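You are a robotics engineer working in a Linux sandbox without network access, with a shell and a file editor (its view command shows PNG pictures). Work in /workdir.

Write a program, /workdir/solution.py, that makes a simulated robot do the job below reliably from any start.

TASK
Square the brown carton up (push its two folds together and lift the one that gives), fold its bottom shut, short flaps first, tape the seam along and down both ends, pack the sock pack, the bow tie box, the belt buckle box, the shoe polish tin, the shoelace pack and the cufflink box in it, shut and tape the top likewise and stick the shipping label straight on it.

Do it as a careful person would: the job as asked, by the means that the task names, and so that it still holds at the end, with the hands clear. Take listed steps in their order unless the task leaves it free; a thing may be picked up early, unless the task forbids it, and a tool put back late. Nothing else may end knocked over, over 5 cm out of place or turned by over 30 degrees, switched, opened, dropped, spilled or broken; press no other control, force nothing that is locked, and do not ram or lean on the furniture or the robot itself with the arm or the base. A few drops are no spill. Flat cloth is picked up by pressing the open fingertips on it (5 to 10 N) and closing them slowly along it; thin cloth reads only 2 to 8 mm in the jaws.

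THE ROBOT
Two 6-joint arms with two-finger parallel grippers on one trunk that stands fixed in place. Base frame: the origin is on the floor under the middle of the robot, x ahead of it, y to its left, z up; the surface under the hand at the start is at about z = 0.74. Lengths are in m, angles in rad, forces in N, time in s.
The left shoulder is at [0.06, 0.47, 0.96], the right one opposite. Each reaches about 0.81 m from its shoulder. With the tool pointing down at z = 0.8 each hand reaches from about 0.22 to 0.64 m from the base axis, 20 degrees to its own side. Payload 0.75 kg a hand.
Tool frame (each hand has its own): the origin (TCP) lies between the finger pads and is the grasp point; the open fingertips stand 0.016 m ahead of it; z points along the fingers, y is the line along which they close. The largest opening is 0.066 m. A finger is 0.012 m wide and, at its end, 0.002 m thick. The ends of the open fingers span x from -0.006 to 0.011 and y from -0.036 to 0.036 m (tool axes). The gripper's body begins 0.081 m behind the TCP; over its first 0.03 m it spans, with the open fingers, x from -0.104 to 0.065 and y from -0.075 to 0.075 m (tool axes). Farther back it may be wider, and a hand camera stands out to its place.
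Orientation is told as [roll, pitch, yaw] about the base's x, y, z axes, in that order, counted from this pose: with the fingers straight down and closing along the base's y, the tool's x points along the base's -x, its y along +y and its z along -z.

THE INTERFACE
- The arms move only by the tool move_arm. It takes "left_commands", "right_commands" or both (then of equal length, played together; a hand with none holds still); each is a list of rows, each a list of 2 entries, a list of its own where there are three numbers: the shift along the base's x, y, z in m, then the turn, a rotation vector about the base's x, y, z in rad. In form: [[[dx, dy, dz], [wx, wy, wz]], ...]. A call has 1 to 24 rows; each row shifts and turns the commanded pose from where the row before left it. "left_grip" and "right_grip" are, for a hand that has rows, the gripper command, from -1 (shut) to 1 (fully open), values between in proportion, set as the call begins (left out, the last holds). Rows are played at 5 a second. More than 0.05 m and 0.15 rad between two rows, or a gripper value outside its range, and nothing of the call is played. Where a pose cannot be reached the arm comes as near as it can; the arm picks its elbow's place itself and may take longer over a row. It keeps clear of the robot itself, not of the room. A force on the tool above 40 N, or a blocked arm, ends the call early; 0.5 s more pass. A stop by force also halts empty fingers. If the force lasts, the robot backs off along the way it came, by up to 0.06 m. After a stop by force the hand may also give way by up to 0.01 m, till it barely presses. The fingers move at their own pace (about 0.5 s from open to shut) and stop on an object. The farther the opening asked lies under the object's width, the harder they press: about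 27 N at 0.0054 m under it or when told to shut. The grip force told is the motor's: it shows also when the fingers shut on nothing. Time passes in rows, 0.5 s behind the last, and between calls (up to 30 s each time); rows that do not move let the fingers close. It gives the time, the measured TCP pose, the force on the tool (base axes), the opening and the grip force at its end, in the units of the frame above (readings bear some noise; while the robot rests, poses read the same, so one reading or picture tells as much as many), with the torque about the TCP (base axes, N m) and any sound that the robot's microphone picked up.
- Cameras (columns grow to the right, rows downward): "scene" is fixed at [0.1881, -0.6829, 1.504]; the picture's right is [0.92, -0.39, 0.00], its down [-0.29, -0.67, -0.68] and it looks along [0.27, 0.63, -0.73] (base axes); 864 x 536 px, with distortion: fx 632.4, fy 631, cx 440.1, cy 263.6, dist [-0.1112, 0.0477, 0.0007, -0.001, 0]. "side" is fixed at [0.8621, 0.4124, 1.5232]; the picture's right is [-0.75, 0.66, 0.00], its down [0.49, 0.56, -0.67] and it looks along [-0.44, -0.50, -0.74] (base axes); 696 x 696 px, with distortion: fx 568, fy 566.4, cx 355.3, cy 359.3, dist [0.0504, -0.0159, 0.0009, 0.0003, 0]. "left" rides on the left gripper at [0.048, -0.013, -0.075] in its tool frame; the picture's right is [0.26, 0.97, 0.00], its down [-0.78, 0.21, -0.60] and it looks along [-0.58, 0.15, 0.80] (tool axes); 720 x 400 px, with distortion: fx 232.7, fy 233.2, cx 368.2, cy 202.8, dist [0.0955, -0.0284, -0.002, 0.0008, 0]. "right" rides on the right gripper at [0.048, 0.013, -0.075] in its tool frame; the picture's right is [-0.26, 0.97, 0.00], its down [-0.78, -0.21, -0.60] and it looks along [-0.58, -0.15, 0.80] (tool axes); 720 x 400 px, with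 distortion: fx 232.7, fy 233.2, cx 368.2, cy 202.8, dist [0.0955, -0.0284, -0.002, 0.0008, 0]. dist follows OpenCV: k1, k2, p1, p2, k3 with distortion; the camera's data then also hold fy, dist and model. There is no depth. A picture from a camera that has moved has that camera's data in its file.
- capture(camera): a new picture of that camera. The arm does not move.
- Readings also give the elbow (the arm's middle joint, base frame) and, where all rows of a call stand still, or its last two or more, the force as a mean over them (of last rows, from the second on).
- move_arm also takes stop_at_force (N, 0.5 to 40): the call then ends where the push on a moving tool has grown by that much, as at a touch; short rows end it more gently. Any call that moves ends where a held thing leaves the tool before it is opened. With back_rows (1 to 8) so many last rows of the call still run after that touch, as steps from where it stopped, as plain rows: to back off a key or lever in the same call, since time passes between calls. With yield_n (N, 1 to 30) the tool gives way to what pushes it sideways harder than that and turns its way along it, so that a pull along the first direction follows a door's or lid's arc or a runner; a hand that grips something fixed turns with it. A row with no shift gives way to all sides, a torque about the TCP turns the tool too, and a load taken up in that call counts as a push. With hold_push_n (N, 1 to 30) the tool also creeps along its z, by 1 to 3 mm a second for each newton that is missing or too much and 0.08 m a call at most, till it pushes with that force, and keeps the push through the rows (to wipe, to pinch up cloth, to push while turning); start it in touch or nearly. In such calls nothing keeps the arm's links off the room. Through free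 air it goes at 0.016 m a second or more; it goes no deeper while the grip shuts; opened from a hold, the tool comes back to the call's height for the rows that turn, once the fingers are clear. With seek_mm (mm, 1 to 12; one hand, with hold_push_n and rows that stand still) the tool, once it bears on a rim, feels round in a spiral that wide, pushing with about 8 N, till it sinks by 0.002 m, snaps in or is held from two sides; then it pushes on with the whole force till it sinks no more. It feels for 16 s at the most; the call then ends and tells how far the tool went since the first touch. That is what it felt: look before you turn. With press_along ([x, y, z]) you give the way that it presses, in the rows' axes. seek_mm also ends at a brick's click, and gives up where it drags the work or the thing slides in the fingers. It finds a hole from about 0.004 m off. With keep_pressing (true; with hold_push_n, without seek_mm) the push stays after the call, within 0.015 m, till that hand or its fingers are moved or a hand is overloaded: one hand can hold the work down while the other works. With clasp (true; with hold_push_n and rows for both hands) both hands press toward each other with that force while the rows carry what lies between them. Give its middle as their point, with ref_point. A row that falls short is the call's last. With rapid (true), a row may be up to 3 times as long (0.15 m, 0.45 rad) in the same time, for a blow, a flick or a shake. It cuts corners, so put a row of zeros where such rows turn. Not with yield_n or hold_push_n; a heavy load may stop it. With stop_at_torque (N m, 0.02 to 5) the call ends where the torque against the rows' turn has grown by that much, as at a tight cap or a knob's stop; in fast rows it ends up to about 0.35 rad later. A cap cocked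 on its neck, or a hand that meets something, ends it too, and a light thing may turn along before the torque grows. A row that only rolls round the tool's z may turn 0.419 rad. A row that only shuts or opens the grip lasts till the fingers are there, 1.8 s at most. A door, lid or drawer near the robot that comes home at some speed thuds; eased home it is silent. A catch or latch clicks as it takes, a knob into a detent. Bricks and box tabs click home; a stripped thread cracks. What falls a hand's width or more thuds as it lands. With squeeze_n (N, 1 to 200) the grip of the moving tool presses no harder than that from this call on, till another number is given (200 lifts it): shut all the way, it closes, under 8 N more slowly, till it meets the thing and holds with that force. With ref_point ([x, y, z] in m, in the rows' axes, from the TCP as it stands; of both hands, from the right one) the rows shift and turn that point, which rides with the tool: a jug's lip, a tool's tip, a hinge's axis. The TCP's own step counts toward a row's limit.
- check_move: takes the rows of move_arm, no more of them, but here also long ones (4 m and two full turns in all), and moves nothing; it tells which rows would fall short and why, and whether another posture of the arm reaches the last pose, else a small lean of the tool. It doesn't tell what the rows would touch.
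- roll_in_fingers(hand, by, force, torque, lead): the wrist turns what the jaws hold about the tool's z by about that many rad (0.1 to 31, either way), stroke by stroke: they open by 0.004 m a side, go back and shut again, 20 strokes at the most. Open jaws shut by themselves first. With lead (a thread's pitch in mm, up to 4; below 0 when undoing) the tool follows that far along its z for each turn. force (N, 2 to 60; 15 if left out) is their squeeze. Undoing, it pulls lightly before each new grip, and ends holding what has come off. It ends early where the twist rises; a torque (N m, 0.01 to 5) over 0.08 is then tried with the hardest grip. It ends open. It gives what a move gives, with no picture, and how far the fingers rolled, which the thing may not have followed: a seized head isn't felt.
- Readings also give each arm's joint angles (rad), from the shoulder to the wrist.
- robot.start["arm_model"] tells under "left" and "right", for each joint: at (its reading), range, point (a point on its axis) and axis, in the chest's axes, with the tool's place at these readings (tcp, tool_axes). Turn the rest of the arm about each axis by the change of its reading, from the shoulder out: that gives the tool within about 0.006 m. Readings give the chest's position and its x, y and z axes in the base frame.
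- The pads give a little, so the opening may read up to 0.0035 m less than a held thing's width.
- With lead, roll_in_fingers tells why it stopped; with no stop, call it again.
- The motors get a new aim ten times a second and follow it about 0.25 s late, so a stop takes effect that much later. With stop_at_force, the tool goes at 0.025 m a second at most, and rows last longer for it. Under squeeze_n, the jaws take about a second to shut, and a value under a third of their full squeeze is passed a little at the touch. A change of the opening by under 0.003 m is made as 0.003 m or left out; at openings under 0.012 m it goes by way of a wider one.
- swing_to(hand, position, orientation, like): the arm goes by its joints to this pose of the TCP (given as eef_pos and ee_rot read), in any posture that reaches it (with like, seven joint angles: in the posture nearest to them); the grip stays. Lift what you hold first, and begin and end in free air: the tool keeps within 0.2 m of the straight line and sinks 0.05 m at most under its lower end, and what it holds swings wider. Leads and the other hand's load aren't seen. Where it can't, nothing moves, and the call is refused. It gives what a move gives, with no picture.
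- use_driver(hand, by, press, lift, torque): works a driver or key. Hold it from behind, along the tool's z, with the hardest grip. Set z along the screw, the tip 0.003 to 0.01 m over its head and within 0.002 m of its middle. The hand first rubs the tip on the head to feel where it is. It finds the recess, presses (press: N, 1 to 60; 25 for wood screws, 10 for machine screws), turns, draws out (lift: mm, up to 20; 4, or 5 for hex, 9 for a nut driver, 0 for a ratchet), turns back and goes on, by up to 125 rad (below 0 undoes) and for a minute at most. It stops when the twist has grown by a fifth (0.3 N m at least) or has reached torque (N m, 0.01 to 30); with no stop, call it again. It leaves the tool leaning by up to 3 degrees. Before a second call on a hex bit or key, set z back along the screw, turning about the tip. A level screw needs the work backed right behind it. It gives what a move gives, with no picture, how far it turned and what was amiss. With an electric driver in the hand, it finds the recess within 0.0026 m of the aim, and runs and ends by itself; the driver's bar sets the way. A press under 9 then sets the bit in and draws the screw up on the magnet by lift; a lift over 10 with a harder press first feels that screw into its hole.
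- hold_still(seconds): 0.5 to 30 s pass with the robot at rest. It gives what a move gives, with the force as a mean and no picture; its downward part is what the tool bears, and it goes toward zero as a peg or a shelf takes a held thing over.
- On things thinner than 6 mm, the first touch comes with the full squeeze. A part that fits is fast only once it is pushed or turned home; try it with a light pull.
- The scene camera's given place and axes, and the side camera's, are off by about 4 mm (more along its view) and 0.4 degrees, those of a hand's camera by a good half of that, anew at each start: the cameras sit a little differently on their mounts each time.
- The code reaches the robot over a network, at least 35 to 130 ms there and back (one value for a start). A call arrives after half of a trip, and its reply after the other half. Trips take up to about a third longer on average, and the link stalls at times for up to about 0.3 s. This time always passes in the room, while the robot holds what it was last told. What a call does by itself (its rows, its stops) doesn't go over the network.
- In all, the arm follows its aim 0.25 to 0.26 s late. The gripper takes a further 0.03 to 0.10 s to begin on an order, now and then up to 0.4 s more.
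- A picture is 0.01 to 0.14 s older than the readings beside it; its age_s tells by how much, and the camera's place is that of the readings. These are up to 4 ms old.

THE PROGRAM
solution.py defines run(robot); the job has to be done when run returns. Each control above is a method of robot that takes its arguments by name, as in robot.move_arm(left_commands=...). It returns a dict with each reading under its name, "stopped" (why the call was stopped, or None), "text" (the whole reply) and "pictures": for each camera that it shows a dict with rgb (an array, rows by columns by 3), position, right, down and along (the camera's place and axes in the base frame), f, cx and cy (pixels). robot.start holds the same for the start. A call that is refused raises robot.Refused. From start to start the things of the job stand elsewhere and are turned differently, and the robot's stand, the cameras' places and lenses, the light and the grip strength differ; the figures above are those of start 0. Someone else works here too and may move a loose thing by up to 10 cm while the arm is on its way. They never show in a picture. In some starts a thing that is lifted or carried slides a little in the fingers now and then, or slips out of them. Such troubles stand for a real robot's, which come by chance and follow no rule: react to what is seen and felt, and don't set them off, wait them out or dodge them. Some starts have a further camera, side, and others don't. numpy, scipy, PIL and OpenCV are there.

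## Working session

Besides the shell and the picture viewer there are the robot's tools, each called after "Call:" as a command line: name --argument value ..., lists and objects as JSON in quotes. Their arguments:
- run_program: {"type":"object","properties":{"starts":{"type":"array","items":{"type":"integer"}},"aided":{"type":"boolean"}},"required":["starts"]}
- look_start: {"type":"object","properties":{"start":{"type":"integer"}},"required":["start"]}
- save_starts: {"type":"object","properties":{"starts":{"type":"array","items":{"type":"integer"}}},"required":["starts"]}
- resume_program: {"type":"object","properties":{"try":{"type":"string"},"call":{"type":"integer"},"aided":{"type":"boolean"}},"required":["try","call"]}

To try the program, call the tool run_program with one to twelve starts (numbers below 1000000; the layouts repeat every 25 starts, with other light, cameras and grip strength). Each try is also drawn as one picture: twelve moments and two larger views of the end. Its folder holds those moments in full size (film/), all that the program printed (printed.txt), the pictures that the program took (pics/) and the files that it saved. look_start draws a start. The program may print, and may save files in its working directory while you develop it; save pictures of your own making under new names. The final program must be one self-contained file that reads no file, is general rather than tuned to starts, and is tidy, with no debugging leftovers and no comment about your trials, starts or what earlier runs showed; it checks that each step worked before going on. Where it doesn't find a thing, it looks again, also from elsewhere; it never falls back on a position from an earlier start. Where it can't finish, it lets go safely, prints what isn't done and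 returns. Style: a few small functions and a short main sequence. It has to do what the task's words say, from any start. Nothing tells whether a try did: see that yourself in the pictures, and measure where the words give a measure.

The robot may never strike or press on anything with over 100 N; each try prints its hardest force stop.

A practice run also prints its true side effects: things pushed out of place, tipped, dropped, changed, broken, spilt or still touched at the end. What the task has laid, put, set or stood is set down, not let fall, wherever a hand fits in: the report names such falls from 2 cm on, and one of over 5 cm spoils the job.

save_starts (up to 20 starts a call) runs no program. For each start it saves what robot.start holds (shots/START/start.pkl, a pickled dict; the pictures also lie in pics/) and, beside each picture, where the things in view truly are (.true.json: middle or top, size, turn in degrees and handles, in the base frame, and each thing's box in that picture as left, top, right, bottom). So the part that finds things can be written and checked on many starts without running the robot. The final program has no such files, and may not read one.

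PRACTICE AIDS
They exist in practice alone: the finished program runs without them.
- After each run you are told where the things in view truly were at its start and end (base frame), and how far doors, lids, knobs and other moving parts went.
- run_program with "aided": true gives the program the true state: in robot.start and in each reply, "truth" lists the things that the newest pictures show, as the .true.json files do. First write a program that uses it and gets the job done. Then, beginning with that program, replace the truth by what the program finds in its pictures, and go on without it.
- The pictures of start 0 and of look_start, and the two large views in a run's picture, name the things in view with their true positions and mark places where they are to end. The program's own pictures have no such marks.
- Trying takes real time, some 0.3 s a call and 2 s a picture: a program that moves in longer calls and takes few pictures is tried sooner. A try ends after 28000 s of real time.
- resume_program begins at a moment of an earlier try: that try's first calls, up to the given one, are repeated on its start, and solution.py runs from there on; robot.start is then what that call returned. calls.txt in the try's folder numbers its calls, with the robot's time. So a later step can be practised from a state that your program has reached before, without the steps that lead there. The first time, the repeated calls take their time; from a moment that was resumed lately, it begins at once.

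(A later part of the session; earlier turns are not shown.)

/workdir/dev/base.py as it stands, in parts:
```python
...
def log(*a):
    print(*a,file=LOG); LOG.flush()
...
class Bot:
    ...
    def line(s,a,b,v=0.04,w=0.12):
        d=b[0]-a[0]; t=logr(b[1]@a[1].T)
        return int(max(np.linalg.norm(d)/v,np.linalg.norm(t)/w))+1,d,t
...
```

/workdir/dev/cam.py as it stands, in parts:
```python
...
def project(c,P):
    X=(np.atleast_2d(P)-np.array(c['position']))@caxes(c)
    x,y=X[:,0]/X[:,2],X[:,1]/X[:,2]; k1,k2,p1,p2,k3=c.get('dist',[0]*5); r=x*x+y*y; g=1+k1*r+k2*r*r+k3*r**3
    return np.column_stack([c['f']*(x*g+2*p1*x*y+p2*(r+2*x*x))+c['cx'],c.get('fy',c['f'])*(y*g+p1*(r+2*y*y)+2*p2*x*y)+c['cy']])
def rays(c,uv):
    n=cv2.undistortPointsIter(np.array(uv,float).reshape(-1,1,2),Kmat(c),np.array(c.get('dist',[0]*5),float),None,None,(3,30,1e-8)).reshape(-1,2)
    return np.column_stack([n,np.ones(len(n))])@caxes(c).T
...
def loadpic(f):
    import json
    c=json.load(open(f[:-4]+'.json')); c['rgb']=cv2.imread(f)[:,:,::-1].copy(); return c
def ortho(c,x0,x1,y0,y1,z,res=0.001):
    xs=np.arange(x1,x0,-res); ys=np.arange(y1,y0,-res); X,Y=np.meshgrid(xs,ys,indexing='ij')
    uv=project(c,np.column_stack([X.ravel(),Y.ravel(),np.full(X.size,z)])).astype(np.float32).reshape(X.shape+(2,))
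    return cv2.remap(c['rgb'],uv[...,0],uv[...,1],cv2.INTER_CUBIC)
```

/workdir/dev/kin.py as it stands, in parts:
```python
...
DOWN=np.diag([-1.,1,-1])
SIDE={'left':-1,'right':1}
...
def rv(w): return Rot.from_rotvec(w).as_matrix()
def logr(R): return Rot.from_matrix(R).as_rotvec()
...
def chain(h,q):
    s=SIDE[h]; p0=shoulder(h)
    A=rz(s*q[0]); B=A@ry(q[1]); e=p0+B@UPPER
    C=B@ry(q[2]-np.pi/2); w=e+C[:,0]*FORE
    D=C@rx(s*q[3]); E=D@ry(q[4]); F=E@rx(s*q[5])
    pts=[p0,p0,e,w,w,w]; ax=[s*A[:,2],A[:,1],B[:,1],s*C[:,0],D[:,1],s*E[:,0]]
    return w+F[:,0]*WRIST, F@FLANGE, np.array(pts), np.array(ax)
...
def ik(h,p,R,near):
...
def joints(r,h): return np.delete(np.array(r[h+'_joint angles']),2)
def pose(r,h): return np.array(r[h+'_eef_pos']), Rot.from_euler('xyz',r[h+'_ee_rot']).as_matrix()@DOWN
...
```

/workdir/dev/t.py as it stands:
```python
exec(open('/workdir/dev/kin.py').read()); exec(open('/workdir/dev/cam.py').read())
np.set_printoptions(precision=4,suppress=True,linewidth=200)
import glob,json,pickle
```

```bash
cd /workdir; cat > dev/a1.py <<'EOF'
exec(open('/workdir/dev/t.py').read())
from scipy.optimize import least_squares
g=np.array([0,0,-9.81])
for run in ('005_start0','005_start11'):
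  R=pickle.load(open(f'runs/{run}/rec.pkl','rb'))
  for h in SIDE:
    data=[];prev=None
    for a in R:
        if 'cap' in a: continue
        r=a['r']; q=ik(h,*pose(r,h),joints(r,h)); qc=ik(h,*a['cmd'][h],q)
        if prev is not None and np.abs(qc-prev[0]).max()>1e-5:
            p,RR,pts,ax=chain(h,q); F=np.array(r[h+'_force']); M=np.array(r[h+'_moment'])
            tau=np.array([ax[j]@(np.cross(p-pts[j],F)+M) for j in range(6)])
            G=np.array([[ax[j]@np.cross(v,g) for v in (pts[3]-pts[j],RR[:,0],RR[:,2],pts[2]-pts[1] if j==1 else 0*p)] for j in range(6)])
            data.append((q,a['cmd'][h],tau,G,q-prev[1]))
        prev=(qc,q)
    def res(x,show=False):
        E=np.array([q-ik(h,c[0]+x[:3],rv(x[3:])@c[1],q) for q,c,_,_,_ in data]); T=np.array([d[2] for d in data]); G=np.array([d[3] for d in data]); D=np.array([d[4] for d in data])
        out=[]
        for j in range(6):
            A=np.column_stack([T[:,j],G[:,j]]); c=np.linalg.lstsq(A,E[:,j],rcond=1e-6)[0]; out.append(A@c-E[:,j])
            pos=D[:,j]>0.008; neg=D[:,j]<-0.008; e=E[:,j]-G[:,j]@c[1:]
            if show: print(j,'1/kp %.4f'%c[0],'grav',c[1:],'res %.4f of %.4f'%(np.std(out[-1]),np.std(E[:,j])),'| + %.4f±%.4f  - %.4f±%.4f'%(e[pos].mean(),e[pos].std(),e[neg].mean(),e[neg].std()),'tau+ %.2f±%.2f'%(T[pos,j].mean(),T[pos,j].std()))
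        return np.concatenate(out)
    s=least_squares(res,np.zeros(6)); print(run,h,s.x); res(s.x,True)
EOF
python3 dev/a1.py
```

```text
005_start0 left [ 0.0046 -0.0026  0.0034 -0.0146  0.0061  0.0037]
0 1/kp 0.0045 grav [0. 0. 0. 0.] res 0.0062 of 0.0071 | + -0.0007±0.0054  - 0.0077±0.0033 tau+ -0.53±0.45
1 1/kp -0.0017 grav [ 0.0028  0.0004 -0.0013  0.0019] res 0.0141 of 0.0147 | + -0.0157±0.0074  - 0.0103±0.0083 tau+ 0.76±0.60
2 1/kp 0.0040 grav [ 0.0018 -0.0018  0.0005  0.    ] res 0.0112 of 0.0164 | + -0.0083±0.0132  - 0.0121±0.0131 tau+ -2.27±1.56
3 1/kp -0.0223 grav [-0.      0.002   0.0029  0.    ] res 0.0127 of 0.0194 | + -0.0107±0.0128  - -0.0001±0.0139 tau+ 0.02±0.17
4 1/kp -0.0018 grav [-0.      0.001   0.0041  0.    ] res 0.0155 of 0.0174 | + -0.0024±0.0166  - 0.0035±0.0149 tau+ 1.11±1.65
5 1/kp 0.0646 grav [ 0.     -0.0039 -0.      0.    ] res 0.0116 of 0.0190 | + -0.0099±0.0111  - 0.0002±0.0117 tau+ -0.06±0.04
005_start0 right [-0.0044 -0.0046  0.0077  0.007   0.0101  0.0002]
0 1/kp 0.0064 grav [0. 0. 0. 0.] res 0.0086 of 0.0090 | + -0.0021±0.0093  - 0.0095±0.0061 tau+ -0.30±0.31
1 1/kp -0.0032 grav [ 0.0082  0.0002 -0.0002 -0.0063] res 0.0119 of 0.0125 | + -0.0087±0.0114  - 0.0071±0.0096 tau+ 0.68±1.09
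2 1/kp 0.0041 grav [-0.0068 -0.0015  0.0002  0.    ] res 0.0109 of 0.0160 | + -0.0096±0.0101  - 0.0143±0.0141 tau+ -2.23±1.84
3 1/kp -0.0216 grav [-0.      0.0019  0.0004  0.    ] res 0.0126 of 0.0169 | + -0.0012±0.0126  - 0.0022±0.0125 tau+ -0.02±0.20
4 1/kp -0.0014 grav [0.     0.0012 0.0016 0.    ] res 0.0169 of 0.0183 | + 0.0025±0.0173  - 0.0050±0.0181 tau+ 0.60±1.85
5 1/kp 0.0448 grav [ 0.     -0.0032 -0.      0.    ] res 0.0139 of 0.0150 | + -0.0048±0.0174  - 0.0035±0.0142 tau+ -0.08±0.04
005_start11 left [ 0.0051 -0.0027  0.0003 -0.0119  0.0069  0.0045]
0 1/kp 0.0034 grav [0. 0. 0. 0.] res 0.0065 of 0.0070 | + 0.0001±0.0063  - 0.0076±0.0047 tau+ -0.50±0.50
1 1/kp 0.0002 grav [ 0.0025  0.0009 -0.0015  0.001 ] res 0.0142 of 0.0150 | + -0.0150±0.0073  - 0.0112±0.0091 tau+ 0.62±0.65
2 1/kp 0.0039 grav [-0.0005 -0.0024  0.0004  0.    ] res 0.0124 of 0.0172 | + -0.0079±0.0142  - 0.0099±0.0132 tau+ -2.26±1.60
3 1/kp -0.0304 grav [0.     0.003  0.0031 0.    ] res 0.0128 of 0.0244 | + -0.0106±0.0137  - 0.0008±0.0146 tau+ 0.11±0.21
4 1/kp -0.0020 grav [-0.      0.0013  0.0052  0.    ] res 0.0169 of 0.0198 | + -0.0001±0.0171  - 0.0032±0.0171 tau+ 0.90±1.65
5 1/kp 0.0814 grav [ 0.     -0.0056  0.      0.    ] res 0.0117 of 0.0254 | + -0.0111±0.0118  - 0.0019±0.0136 tau+ -0.09±0.05
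005_start11 right [-0.0052 -0.0065  0.0052  0.005   0.0182 -0.0015]
0 1/kp 0.0111 grav [0. 0. 0. 0.] res 0.0074 of 0.0084 | + -0.0008±0.0075  - 0.0103±0.0058 tau+ -0.28±0.27
1 1/kp -0.0005 grav [ 0.0057 -0.0002 -0.0004 -0.0036] res 0.0118 of 0.0120 | + -0.0080±0.0078  - 0.0072±0.0110 tau+ 0.54±0.65
2 1/kp 0.0041 grav [-0.0081 -0.0011  0.0011  0.    ] res 0.0121 of 0.0154 | + -0.0083±0.0130  - 0.0110±0.0139 tau+ -1.75±1.45
3 1/kp -0.0114 grav [-0.      0.0016  0.0003  0.    ] res 0.0147 of 0.0175 | + -0.0035±0.0156  - 0.0018±0.0132 tau+ 0.03±0.20
4 1/kp -0.0011 grav [0.     0.0008 0.001  0.    ] res 0.0177 of 0.0185 | + 0.0015±0.0182  - 0.0050±0.0189 tau+ 0.56±1.46
5 1/kp 0.0446 grav [ 0.     -0.0024  0.      0.    ] res 0.0142 of 0.0151 | + -0.0059±0.0171  - 0.0041±0.0153 tau+ -0.10±0.04
```

```bash
cd /workdir; cat > dev/a2.py <<'EOF'
exec(open('/workdir/dev/t.py').read())
R=pickle.load(open(f'runs/005_start0/rec.pkl','rb')); h='left'; prev=None
np.set_printoptions(precision=0,suppress=True,formatter={'float':lambda x:'%5.0f'%x})
k=0
for a in R:
    if 'cap' in a: continue
    r=a['r']; q=ik(h,*pose(r,h),joints(r,h)); qc=ik(h,*a['cmd'][h],q)
    if prev is not None and np.abs(qc-prev[0]).max()>1e-5:
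        k+=1
        if k<30: print('q',q*100,'dcmd',np.clip((qc-prev[0])*1000,-999,999),'err',(q-qc)*1000,'M',np.array(r[h+'_moment'])*100)
    prev=(qc,q)
EOF
python3 dev/a2.py
```

```text
q [   74    13   161     0   141    74] dcmd [  466   498  -373     0  -125   466] err [   -5   -11    16     3     1    -8] M [    5    15    -6]
q [  108    63   102   -43   106   -62] dcmd [  345   486  -572  -462  -373  -999] err [  -13     6    -5    36    25   -32] M [   10     1    12]
q [  111    65    99   -42   109   -62] dcmd [   21    14   -28    10    29     1] err [  -10    11   -12    34    25   -31] M [   -2   -14    -3]
q [  110    68    97   -41   106   -70] dcmd [  -18    27   -15     7   -35   -72] err [   -1    11   -12    34    31   -32] M [   11     0     6]
q [   81    58   127     1   122    -6] dcmd [ -285  -110   299   445   180   619] err [   -2    26    -7     9     8   -18] M [   10     2   -14]
q [   79    57   133     4   118    -9] dcmd [  -20   -14    63    26   -42   -46] err [   -1    27   -10    13    11     0] M [   11     0     8]
q [   79    56   134     4   120    -9] dcmd [   13    -7   -16     1    30    26] err [  -13    24     7    15     9   -22] M [    1   -12   -12]
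q [   92    39   166     4    77   -19] dcmd [  127  -164   340   -13  -450  -103] err [   -9    21   -12    27    24   -24] M [    9     0    10]
q [   92    39   166    -0    75   -17] dcmd [   -5    -4   -12   -49   -11    29] err [   -5    19     5    32    16   -32] M [   -5     1    -8]
q [   95    38   161    -4    78   -10] dcmd [   41    21   -67   -45    48    80] err [  -13    -2    22    35    -3   -42] M [   -8    -3   -10]
q [  100    80   100   -39    76   -43] dcmd [   47   417  -600  -363   -33  -330] err [  -17     0    11    53    12   -41] M [   -2    14    15]
q [   98    81   105   -33    70   -52] dcmd [  -28   -35    79    70   -73   -94] err [   -4    38   -15    41    19   -40] M [   12     5    11]
q [   98    74   115   -37    69   -48] dcmd [   15   -66   100   -52    -8    56] err [  -16    32   -15    58    18   -57] M [   11     6     1]
q [   84     6   223   123    29   -95] dcmd [ -155  -652   999   999  -389  -501] err [   -3     7     0    12    14   -23] M [    2    -5     9]
q [   91     5   225   124    25   -92] dcmd [   78    -3    17    23   -57     8] err [  -17     4    -2    -4    25    -4] M [   -2     5   -12]
q [   93    -1   236   128    23   -94] dcmd [   28   -63   115    26   -22     1] err [  -22     5    -3     9    25   -16] M [   -1     7   -11]
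q [   74    68    98    14   131  -112] dcmd [ -212   668  -999  -999   999  -195] err [   -3    23   -25    22    38    -3] M [   -6     8    10]
q [   75    65   106    11   123  -111] dcmd [   25   -48    97   -32   -91    18] err [  -15    47   -39    25    45   -18] M [    2     8    -9]
q [   81    53   124     6   115  -104] dcmd [   56  -115   174   -46   -73    82] err [  -12    41   -32    25    37   -28] M [    2     4    -5]
q [  118    54   136   -49    73   218] dcmd [  361    49    72  -511  -387   999] err [    0     4    12   -17     5    11] M [  -10     4   -10]
q [  120    55   135   -47    74   216] dcmd [   17   -15     2    28    11   -33] err [    3    21     5   -26     5    25] M [    6    -6    11]
q [  120    62   117   -39    86   207] dcmd [  -13    97  -194    84   122   -87] err [   14     4    11   -24     6    22] M [   -1    -6     8]
q [   95    28   181    46    37    50] dcmd [ -244  -358   647   817  -483  -999] err [    2    18     3     6    -5    -5] M [    2     7     0]
q [   96    26   184    41    33    58] dcmd [   27   -29    38   -67   -46   101] err [   -9    21    -3    24     3   -24] M [    7     9   -12]
q [   97    26   186    40    26    61] dcmd [    9    30    14     1   -65    21] err [   -7    -5     0    16     1   -20] M [   12     0   -10]
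q [   78    32   143   -22   103   -21] dcmd [ -204    50  -417  -631   757  -825] err [    3    10    -3    27     8    -8] M [  -20    -5     7]
q [   77    32   145   -19   100   -22] dcmd [    0   -28    37    18   -37     3] err [   -1    35   -25    31    21   -26] M [   11     2    11]
q [   77    29   152   -20    96   -21] dcmd [   -7   -28    65    -4   -39    19] err [    2    32   -21    31    17   -29] M [    4    15    -5]
q [  118    42   158   -56    66   121] dcmd [  415   162    26  -351  -281   999] err [   -3    -6    16    15    -0   -18] M [   20     5     4]
```

```bash
cd /workdir; cat > dev/a3.py <<'EOF'
exec(open('/workdir/dev/t.py').read())
from scipy.optimize import least_squares
import sys
def segs():
    P=[(0.3415,0.033,0.746),(0.3415,-0.373,0.75),(0.427,-0.377,0.75),(0.533,-0.377,0.75),(0.6185,-0.373,0.75),(0.6185,0.033,0.746),(0.533,0.037,0.746),(0.427,0.037,0.746)]
    P=np.array(P); return P,np.roll(P,-1,0)
A,B=segs()
out=[];vis=[]
for run in ('005_start0','005_start11'):
  R=[a for a in pickle.load(open(f'runs/{run}/rec.pkl','rb'))]
  caps=[(R[i-1] if 'cap' not in R[i-1] else R[i-2],a) for i,a in enumerate(R) if a.get('cap') in SIDE]
  fs=[f for f in sorted(glob.glob(f'runs/{run}/pics/*t.png')) if '000_' not in f]
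  for (mv,a),f in zip(caps,fs):
    h=a['cap']; c=loadpic(f); hsv=cv2.cvtColor(cv2.GaussianBlur(c['rgb'],(3,3),0),cv2.COLOR_RGB2HSV)
    m=((hsv[...,0]>8)&(hsv[...,0]<24)&(hsv[...,1]>65)&(hsv[...,2]>45)).astype(np.uint8)
    m=cv2.morphologyEx(m,cv2.MORPH_OPEN,np.ones((3,3)))
    table=((hsv[...,1]<50)&(hsv[...,2]>75)).astype(np.uint8); near=cv2.dilate(cv2.erode(table,np.ones((3,3))),np.ones((11,11)))
    cs,_=cv2.findContours(m,cv2.RETR_EXTERNAL,cv2.CHAIN_APPROX_NONE); pts=np.vstack([k[:,0] for k in cs if len(k)>150]); pts=pts[near[pts[:,1],pts[:,0]]>0]
    pts=pts[(pts[:,0]>2)&(pts[:,0]<717)&(pts[:,1]>2)&(pts[:,1]<397)]
    d0=rays(c,pts); o0=np.array(c['position']); p,RR=pose(mv['r'],h)
    def res(x):
        M=rv(x[3:]); d=d0@M.T; o=p+M@(o0-p)+x[:3]; P=o+d*((0.748-o[2])/d[:,2:3])
        e=(B-A)[:,:2]; t=np.clip(((P[:,None,:2]-A[:,:2])*e).sum(2)/(e*e).sum(1),0,1); dist=np.linalg.norm(P[:,None,:2]-A[:,:2]-t[...,None]*e,axis=2).min(1)
        return np.concatenate([dist/np.linalg.norm(P-o,axis=1)*232,x[:3]/0.01,x[3:]/0.06])
    x=np.zeros(6)
    for sc in (10,4,1.2): s=least_squares(res,x,loss='cauchy',f_scale=sc); x=s.x
    r=s.fun[:-6]; q=joints(mv['r'],h); sd=np.sqrt(np.diag(np.linalg.inv(s.jac.T@s.jac)))
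    print(run[-3:],h[0],'n %4d inl %.2f'%(len(r),(r<1.5).mean()),'dp',np.round(x[:3]*1000),'dw',np.round(np.degrees(x[3:]),1),'dq',np.round((ik(h,p+x[:3],rv(x[3:])@RR,q)-ik(h,p,RR,q))*1000),'q',np.round(q,1),'sd %.1f'%(np.degrees(sd[3:].max())))
    out.append((run,h,q,p,RR,x,(r<1.5).mean(),sd))
pickle.dump(out,open('v/cal.pkl','wb'))
EOF
python3 dev/a3.py | cut -c1-190 | sed 's/\. / /g; s/  */ /g'
```

```text
Traceback (most recent call last):
  File "/workdir/dev/a3.py", line 28, in <module>
    print(run[-3:],h[0],'n %4d inl %.2f'%(len(r),(r<1.5).mean()),'dp',np.round(x[:3]*1000),'dw',np.round(np.degrees(x[3:]),1),'dq',np.round((ik(h,p+x[:3],rv(x[3:])@RR,q)-ik(h,p,RR,q))*1000),'q',np.round(q,1),'sd %.1f'%(np.degrees(sd[3:].max())))
                                                                                                                                             ~~~~~~~~~~~~~~~~~~~~~~~~~~~~^~~~~~~~~~~~~
TypeError: unsupported operand type(s) for -: 'NoneType' and 'float'
```

```bash
cd /workdir; sed -i "s/'dq',np.round((ik(h,p+x\[:3\],rv(x\[3:\])@RR,q)-ik(h,p,RR,q))\*1000),/'dw_tool',np.round(np.degrees(RR.T@x[3:]),1),/" dev/a3.py; python3 dev/a3.py | cut -c1-190 | sed 's/\. / /g; s/  */ /g' | awk 'NR<=32 || NR%2==0'
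```

```text
rt0 r n 910 inl 0.47 dp [106 -55 -46.] dw [ 2.6 29 1.8] dw_tool [22.2 18.9 0.1] q [ 0.8 0.8 0.7 -0.1 1.5 1.7] sd 0.3
rt0 r n 967 inl 0.77 dp [ 4 -6 6.] dw [-0.4 4.7 -0.4] dw_tool [0.1 4.6 0.7] q [ 0.7 -0.2 2.3 -0.1 0.7 0.6] sd 0.2
rt0 r n 1551 inl 0.16 dp [ 83 -120 -142.] dw [ 26.5 67 -40.9] dw_tool [-42.9 50.7 49.5] q [0.5 0.5 1.4 0.1 1.2 0.2] sd 1.0
rt0 r n 848 inl 0.31 dp [ 103 186 -110.] dw [-26.8 47.3 32.1] dw_tool [-52.3 18 -30.5] q [ 0.6 0.5 1.4 0 1.3 -1.2] sd 0.7
rt0 r n 1660 inl 0.41 dp [ 3 -2 3.] dw [2 2.4 1.8] dw_tool [-2.6 2.5 0.1] q [0.7 0.1 2.1 0.6 0.6 0.1] sd 0.2
rt0 r n 1103 inl 0.62 dp [ -0 -13 -0.] dw [2.5 4.1 1.2] dw_tool [-4.3 -2.2 -0.9] q [ 0.4 0 1.9 -0 1.2 -1 ] sd 0.1
rt0 r n 1056 inl 0.52 dp [ 78 -12 56.] dw [ 2 21.5 0.7] dw_tool [-15.4 15.1 0.4] q [ 0.4 -0.1 2.1 -0.1 0.9 -0.2] sd 0.3
rt0 r n 955 inl 0.16 dp [ 98 -147 -59.] dw [21.6 28.4 30.4] dw_tool [ -5.9 35.7 -29.7] q [ 0.7 0.2 1.5 -0 1.4 1.2] sd 0.4
rt0 r n 738 inl 0.77 dp [ 4 -9 6.] dw [-0.9 3.3 0.4] dw_tool [-0.2 3.5 -0.2] q [ 1 0.5 1.5 -0.2 0.9 0.7] sd 0.1
rt0 r n 943 inl 0.78 dp [ 4 -11 6.] dw [1.5 4.3 1.3] dw_tool [-1.8 4.4 -0.8] q [ 0.6 -0 1.9 0.1 1.2 0.5] sd 0.2
rt0 r n 1067 inl 0.47 dp [ 3 -10 6.] dw [1.5 4.5 0.5] dw_tool [-2.2 4.3 -0.3] q [0.7 0.4 1.5 0 1.1 0.5] sd 0.2
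rt0 r n 1445 inl 0.13 dp [ 13 179 -41.] dw [-60.2 12.6 44.1] dw_tool [-35 47.4 -47.6] q [ 0.5 0.4 1.6 0.3 0.8 -1.4] sd 1.2
rt0 r n 731 inl 0.76 dp [ 5 -19 3.] dw [-0.4 3.1 0.2] dw_tool [ 3 1 -0.1] q [ 1 0.3 1.8 -0.2 0.9 2.2] sd 0.2
rt0 r n 881 inl 0.42 dp [349 25 25.] dw [ 1.4 66.3 0.2] dw_tool [-39.6 53.2 1.4] q [ 0.8 -0.2 2 -0.1 1.2 0.2] sd 0.3
rt0 r n 738 inl 0.19 dp [ 19 -47 -132.] dw [ 8.3 -13.2 15.7] dw_tool [ -0.5 -18 -12.9] q [ 0.7 -0.3 2.2 -0.2 1 0.1] sd 0.2
rt0 r n 1051 inl 0.31 dp [ 119 227 -122.] dw [-36.8 54.9 32.6] dw_tool [-48.9 44 -33.2] q [ 0.6 0.3 1.7 -0 1.1 -0.8] sd 1.0
rt0 l n 1359 inl 0.11 dp [ 199 9 -194.] dw [-15 71 35.4] dw_tool [ 61.5 -6.6 -51.8] q [ 1.1 0.6 1 -0.4 1.1 -0.6] sd 2.2
rt0 l n 920 inl 0.51 dp [5 1 5.] dw [ 2.7 -0.8 -1.7] dw_tool [-2.3 1.6 1.8] q [ 0.8 0.6 1.3 0 1.2 -0.1] sd 0.1
rt0 l n 876 inl 0.41 dp [4 1 2.] dw [ 2.1 -0.7 -2 ] dw_tool [-0.9 1.5 2.5] q [ 0.9 0.4 1.7 0 0.8 -0.2] sd 0.1
rt0 l n 1645 inl 0.11 dp [150 -42 -77.] dw [20.6 71.7 56.2] dw_tool [ 54.3 50.4 -56.8] q [ 1 0.8 1 -0.4 0.8 -0.4] sd 13.0
rt0 l n 617 inl 0.68 dp [ 3 -5 -3.] dw [ 1.4 -0.6 -2.7] dw_tool [0.4 1.6 2.6] q [ 0.8 0.1 2.2 1.2 0.3 -1 ] sd 0.1
rt0 l n 1244 inl 0.47 dp [ 2 -0 4.] dw [ 2.4 -1 -0.4] dw_tool [-0.2 2.5 0.7] q [ 0.7 0.7 1 0.1 1.3 -1.1] sd 0.1
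rt0 l n 729 inl 0.67 dp [ 8 -12 12.] dw [3.4 1 0 ] dw_tool [-3.1 -1 1.3] q [ 1.2 0.5 1.4 -0.5 0.7 2.2] sd 0.4
rt0 l n 748 inl 0.74 dp [ 3 -2 5.] dw [ 2.6 0.2 -1.8] dw_tool [-1.9 1.6 1.9] q [0.9 0.3 1.8 0.5 0.4 0.5] sd 0.1
rt0 l n 641 inl 0.65 dp [-10 -6 3.] dw [ 3.1 -3.7 -0.7] dw_tool [-4.3 0.5 2.2] q [ 0.8 0.3 1.4 -0.2 1 -0.2] sd 0.5
rt0 l n 793 inl 0.40 dp [91 -3 23.] dw [ 2.5 11.4 -1.4] dw_tool [ 1.3 11.6 -1.6] q [ 1.2 0.4 1.6 -0.6 0.7 1.2] sd 0.4
rt0 l n 1155 inl 0.29 dp [ 155 -365 -71.] dw [ 53.1 45.9 -33.6] dw_tool [71.2 23.9 20.1] q [ 1 0.4 1.6 0.1 0.5 -1 ] sd 4.5
rt0 l n 1137 inl 0.07 dp [ 99 -157 -9.] dw [ 26.3 -0.3 -52.4] dw_tool [22.8 -5.1 53.8] q [ 0.7 0.4 1.3 0.2 1 -1.8] sd 1.5
rt0 l n 1254 inl 0.36 dp [56 1 20.] dw [ 4.4 8.9 -1.3] dw_tool [ 9.8 0.6 -2 ] q [ 0.8 0.3 1.4 0.3 1 -1.3] sd 0.4
rt0 l n 600 inl 0.60 dp [ 7 -4 10.] dw [ 1.5 -1 -1.9] dw_tool [-0.3 -0.6 2.6] q [ 1.1 0.1 2.1 -1.3 0.6 0.6] sd 0.2
rt0 l n 809 inl 0.33 dp [235 -87 2.] dw [21.8 49 2.3] dw_tool [-21.2 42.8 -24.5] q [0.7 0.4 1.3 0.4 1 0.6] sd 1.3
rt0 l n 816 inl 0.35 dp [ -17 -179 72.] dw [22.3 -3.1 1.9] dw_tool [-10.9 19.7 -2 ] q [ 0.8 0.3 1.7 0.2 1 -0.5] sd 0.2
t11 r n 807 inl 0.75 dp [1 4 6.] dw [ 5.2 0.6 -4.4] dw_tool [-3.7 -0.4 5.7] q [ 0.7 -0.2 2.3 -0.1 0.7 0.6] sd 0.2
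t11 r n 1136 inl 0.22 dp [-15 156 -52.] dw [-53.9 0.9 26.5] dw_tool [-12 53.3 -24.9] q [ 0.6 0.5 1.4 0 1.3 -1.2] sd 0.3
t11 r n 1055 inl 0.51 dp [ 0 -1 -5.] dw [ 5.9 -2.1 -3.5] dw_tool [ 1.6 -5.8 3.9] q [ 0.4 0 1.9 -0 1.2 -1 ] sd 0.1
t11 r n 906 inl 0.38 dp [211 30 -4.] dw [ 5.1 40.2 -5.2] dw_tool [14.8 37.6 5.6] q [ 0.7 0.2 1.5 -0 1.4 1.2] sd 0.2
t11 r n 810 inl 0.77 dp [4 1 4.] dw [ 5.3 0.1 -4 ] dw_tool [-5 -0.6 4.3] q [ 0.6 -0 1.9 0.1 1.2 0.5] sd 0.2
t11 r n 1816 inl 0.12 dp [ 9 197 -99.] dw [-52.7 16.4 44.1] dw_tool [-37.2 40.4 -44.5] q [ 0.5 0.4 1.6 0.3 0.8 -1.4] sd 1.7
t11 r n 1023 inl 0.44 dp [ -6 34 -58.] dw [ 6.6 -7.4 -2.8] dw_tool [-0.7 -9.6 3.6] q [ 0.8 -0.2 2 -0.1 1.2 0.2] sd 0.2
t11 r n 1392 inl 0.23 dp [ 119 235 -129.] dw [-35.1 50.3 28 ] dw_tool [-44.4 42 -28.7] q [ 0.6 0.3 1.6 -0 1.1 -0.8] sd 1.2
t11 l n 986 inl 0.50 dp [5 9 9.] dw [0.6 4.2 1.6] dw_tool [ 2.7 3.2 -1.9] q [ 0.8 0.6 1.3 0 1.2 -0.1] sd 0.1
t11 l n 1486 inl 0.12 dp [ 137 25 -127.] dw [-4.3 67.3 43.2] dw_tool [ 49.9 22.4 -58.4] q [ 1 0.8 1 -0.4 0.8 -0.4] sd 1.2
t11 l n 1157 inl 0.50 dp [2 7 9.] dw [0.2 4 1.5] dw_tool [ 3.5 -0.6 -2.3] q [ 0.7 0.7 1 0.1 1.3 -1.1] sd 0.1
t11 l n 753 inl 0.51 dp [306 6 -27.] dw [ 3.9 70.4 0.9] dw_tool [ -6.5 55.1 -43.4] q [1 0.3 1.8 0.4 0.4 0.5] sd 0.2
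t11 l n 856 inl 0.34 dp [ 266 -134 89.] dw [27.6 53.9 18.3] dw_tool [-20.4 56.6 -19.2] q [ 1.2 0.4 1.6 -0.6 0.7 1.2] sd 5.6
t11 l n 1049 inl 0.42 dp [8 5 8.] dw [-0.2 4.9 1.3] dw_tool [ 3 -2.9 -2.9] q [ 0.7 0.4 1.3 0.2 1 -1.8] sd 0.2
t11 l n 400 inl 0.84 dp [19 20 10.] dw [0.5 2.8 4.2] dw_tool [ 1.5 3.9 -2.8] q [ 1.1 0.1 2.1 -1.3 0.6 0.5] sd 0.2
t11 l n 462 inl 0.73 dp [4 7 4.] dw [-0 4.3 1.9] dw_tool [ 3.4 1.1 -3 ] q [ 0.8 0.3 1.7 0.2 1 -0.5] sd 0.1
```

```bash
cd /workdir; cat > dev/a1.py <<'EOF'
exec(open('/workdir/dev/t.py').read())
from scipy.optimize import least_squares
g=np.array([0,0,-9.81])
for run,st in (('005_start0',0),('005_start11',11)):
  R=pickle.load(open(f'runs/{run}/rec.pkl','rb')); s0=pickle.load(open(f'shots/{st}/start.pkl','rb'))
  for h in SIDE:
    data=[];prev=None; fix=pose(s0,h)[1].T@DOWN; last=(pose(s0,h)[0],DOWN)
    for a in R:
        if 'cap' in a: continue
        r=a['r']; q=ik(h,*pose(r,h),joints(r,h)); c=(a['cmd'][h][0],a['cmd'][h][1]@fix); qc=ik(h,*c,q)
        if np.abs(c[0]-last[0]).max()>1e-5:
            d=c[0]-last[0]; t=logr(c[1]@last[1].T); f=0.85 if np.linalg.norm(d)>0.05 else 0
            qb=ik(h,last[0]+d*f,rv(t*f)@last[1],q)
            p,RR,pts,ax=chain(h,q)
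            G=np.array([[ax[j]@np.cross(v,g) for v in (pts[3]-pts[j],RR[:,0],RR[:,2],pts[2]-pts[1] if j==1 else 0*p)] for j in range(6)])
            data.append((q,c,G,qc-qb))
        last=c
    def res(x,show=False):
        E=np.array([q-ik(h,c[0]+x[:3],c[1],q) for q,c,_,_ in data]); G=np.array([d[2] for d in data]); D=np.array([d[3] for d in data])
        out=[]
        for j in range(6):
            k=np.abs(D[:,j])>(0.012 if j==0 else 0.025)
            A=np.column_stack([np.sign(D[k,j]),G[k,j]]); c=np.linalg.lstsq(A,E[k,j],rcond=1e-6)[0]; out.append(A@c-E[k,j])
            if show: print(j,k.sum(),'fric %.4f'%c[0],'grav',c[1:],'res %.4f of %.4f'%(np.std(out[-1]),np.std(E[k,j])))
        return np.concatenate(out)
    s=least_squares(res,np.zeros(3)); print(run,h,s.x); res(s.x,True)
EOF
python3 dev/a1.py
```

```text
005_start0 left [0.0007 0.     0.0074]
0 36 fric -0.0053 grav [0. 0. 0. 0.] res 0.0032 of 0.0063
1 27 fric -0.0153 grav [0.0034 0.0004 0.0001 0.0057] res 0.0042 of 0.0147
2 41 fric -0.0103 grav [ 0.0016 -0.0002 -0.0002  0.    ] res 0.0045 of 0.0111
3 30 fric -0.0067 grav [-0.     -0.0001  0.0016  0.    ] res 0.0053 of 0.0096
4 33 fric -0.0037 grav [ 0.     -0.0001  0.0007  0.    ] res 0.0035 of 0.0054
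5 35 fric -0.0072 grav [ 0. -0.  0.  0.] res 0.0057 of 0.0093
005_start0 right [-0.0017 -0.0028  0.0112]
0 33 fric -0.0065 grav [0. 0. 0. 0.] res 0.0046 of 0.0076
1 26 fric -0.0134 grav [0.0057 0.     0.0012 0.0002] res 0.0039 of 0.0117
2 28 fric -0.0121 grav [-0.0002 -0.0004 -0.0007  0.    ] res 0.0057 of 0.0134
3 18 fric -0.0052 grav [-0.     -0.0006  0.0025  0.    ] res 0.0032 of 0.0078
4 25 fric -0.0035 grav [0.     0.0001 0.0016 0.    ] res 0.0052 of 0.0067
5 29 fric -0.0066 grav [ 0.     -0.0006 -0.      0.    ] res 0.0074 of 0.0098
005_start11 left [ 0.0021 -0.0009  0.0074]
0 37 fric -0.0040 grav [0. 0. 0. 0.] res 0.0024 of 0.0050
1 27 fric -0.0155 grav [0.0021 0.0003 0.0005 0.0062] res 0.0049 of 0.0152
2 41 fric -0.0101 grav [ 0.0029 -0.0001 -0.0005  0.    ] res 0.0059 of 0.0117
3 31 fric -0.0060 grav [-0.      0.0001  0.0024  0.    ] res 0.0066 of 0.0109
4 34 fric -0.0033 grav [ 0.     -0.0002  0.0011  0.    ] res 0.0042 of 0.0061
5 36 fric -0.0110 grav [ 0.     -0.0007  0.      0.    ] res 0.0065 of 0.0129
005_start11 right [-0.0014 -0.0036  0.0104]
0 33 fric -0.0060 grav [0. 0. 0. 0.] res 0.0032 of 0.0063
1 26 fric -0.0122 grav [ 0.0042 -0.0001  0.0009  0.0025] res 0.0041 of 0.0107
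2 28 fric -0.0101 grav [-0.0008 -0.0003  0.0008  0.    ] res 0.0050 of 0.0109
3 18 fric -0.0049 grav [-0.     -0.0005  0.0028  0.    ] res 0.0036 of 0.0078
4 25 fric -0.0025 grav [0.     0.     0.0023 0.    ] res 0.0051 of 0.0061
5 29 fric -0.0078 grav [ 0.     -0.0007 -0.      0.    ] res 0.0056 of 0.0094
```

```bash
cd /workdir; python3 -c "
exec(open('dev/t.py').read())
ims=[]
for f in ['shots/22/pics/000_scene.png','runs/005_start0/pics/'+sorted(x.split('/')[-1] for x in glob.glob('runs/005_start0/pics/*right.png'))[2]]:
    c=loadpic(f); x0,x1,y0,y1=0.32,0.64,-0.40,0.06; res=0.0005
    im=ortho(c,x0,x1,y0,y1,0.75,res)[:,:,::-1].copy()
    for x in np.arange(np.ceil(x0*50)/50,x1,0.02): v=int((x1-x)/res); cv2.line(im,(0,v),(12,v),(0,255,255)); cv2.putText(im,'%.2f'%x,(14,v+4),0,0.4,(0,255,255))
    for y in np.arange(np.ceil(y0*50)/50,y1,0.02): u=int((y1-y)/res); cv2.line(im,(u,0),(u,12),(0,255,255)); cv2.putText(im,'%.2f'%y,(u-18,24),0,0.35,(0,255,255))
    ims.append(im[:640,:920])
cv2.imwrite('v/m.png',np.hstack(ims))
for i in range(0,25,3):
  for cam in ('scene','side','right'):
    c=loadpic(f'shots/{i}/pics/000_{cam}.png'); T={t['name']:t for t in json.load(open(f'shots/{i}/pics/000_scene.true.json'))['things']}
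    p=np.array(T['brown carton']['centre']); a=np.radians(T['brown carton']['yaw']); e=np.array([np.cos(a),np.sin(a),0]); n=np.array([-e[1],e[0],0])
    def col(P):
        uv=project(c,P).astype(int); ok=(uv[:,0]>=0)&(uv[:,0]<c['rgb'].shape[1])&(uv[:,1]>=0)&(uv[:,1]<c['rgb'].shape[0]); return np.median(c['rgb'][uv[ok,1],uv[ok,0]],0)
    cc=col(np.array([p+e*s+n*t for s in np.linspace(-.1,.25,9) for t in np.linspace(-.1,.1,9)])); tt=col(np.array([p+e*s+n*t for s in np.linspace(-.1,.3,9) for t in (0.16,0.17,-0.155)]+[p+e*0.31+n*t for t in np.linspace(-.1,.1,9)]))
    print(i,cam,cc,tt,np.round(np.log(cc/tt),2),end=' | ')
  print()
"
```

```text
0 scene [135. 116.  83.] [150.  157.5 151.5] [-0.11 -0.31 -0.6 ] | 0 side [128. 101.  71.] [142.5 139.  130. ] [-0.11 -0.32 -0.6 ] | 0 right [132. 105.  73.] [134.5 111.   81.5] [-0.02 -0.06 -0.11] | 
3 scene [124.  97.  65.] [145.5 139.5 128.5] [-0.16 -0.36 -0.68] | 3 side [136. 108.  75.] [151.5 144.5 131.5] [-0.11 -0.29 -0.56] | 3 right [121.5  95.5  65. ] [129.5 124.5 114. ] [-0.06 -0.27 -0.56] | 
6 scene [125.  94.  62.] [131. 120. 107.] [-0.05 -0.24 -0.55] | 6 side [131. 106.  74.] [71.  65.5 52.5] [0.61 0.48 0.34] | 6 right [142. 112.  76.] [150. 147. 133.] [-0.05 -0.27 -0.56] | 
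9 scene [145. 110.  72.] [159.  146.  131.5] [-0.09 -0.28 -0.6 ] | 9 side [134. 103.  68.] [143.  134.  120.5] [-0.07 -0.26 -0.57] | 9 right [148. 119.  82.] [157. 154. 143.] [-0.06 -0.26 -0.56] | 
12 scene [143. 118.  85.] [165.5 163.5 157. ] [-0.15 -0.33 -0.61] | 12 side [122. 106.  77.] [67.  72.5 74.5] [0.6  0.38 0.03] | 12 right [150. 127.  92.] [173.5 180.  172.5] [-0.15 -0.35 -0.63] | 
15 scene [127.  95.  62.] [153. 141. 124.] [-0.19 -0.39 -0.69] | 15 side [129. 105.  75.] [148.5 148.  140. ] [-0.14 -0.34 -0.62] | 15 right [117.  99.  73.] [136.  141.5 139. ] [-0.15 -0.36 -0.64] | 
18 scene [139. 113.  79.] [148. 148. 140.] [-0.06 -0.27 -0.57] | 18 side [129. 101.  68.] [149.  142.5 131. ] [-0.14 -0.34 -0.66] | 18 right [150. 120.  84.] [170.5 166.5 156. ] [-0.13 -0.33 -0.62] | 
21 scene [134. 107.  74.] [158.  156.5 146. ] [-0.16 -0.38 -0.68] | 21 side [132. 105.  73.] [160.  155.5 145. ] [-0.19 -0.39 -0.69] | 21 right [126. 104.  70.] [141.  131.  112.5] [-0.11 -0.23 -0.47] | 
24 scene [132. 107.  77.] [150.5 148.5 143. ] [-0.13 -0.33 -0.62] | 24 side [71. 74. 62.] [143.  145.  139.5] [-0.7  -0.67 -0.81] | 24 right [132. 113.  84.] [138. 121.  93.] [-0.04 -0.07 -0.1 ] | 
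```

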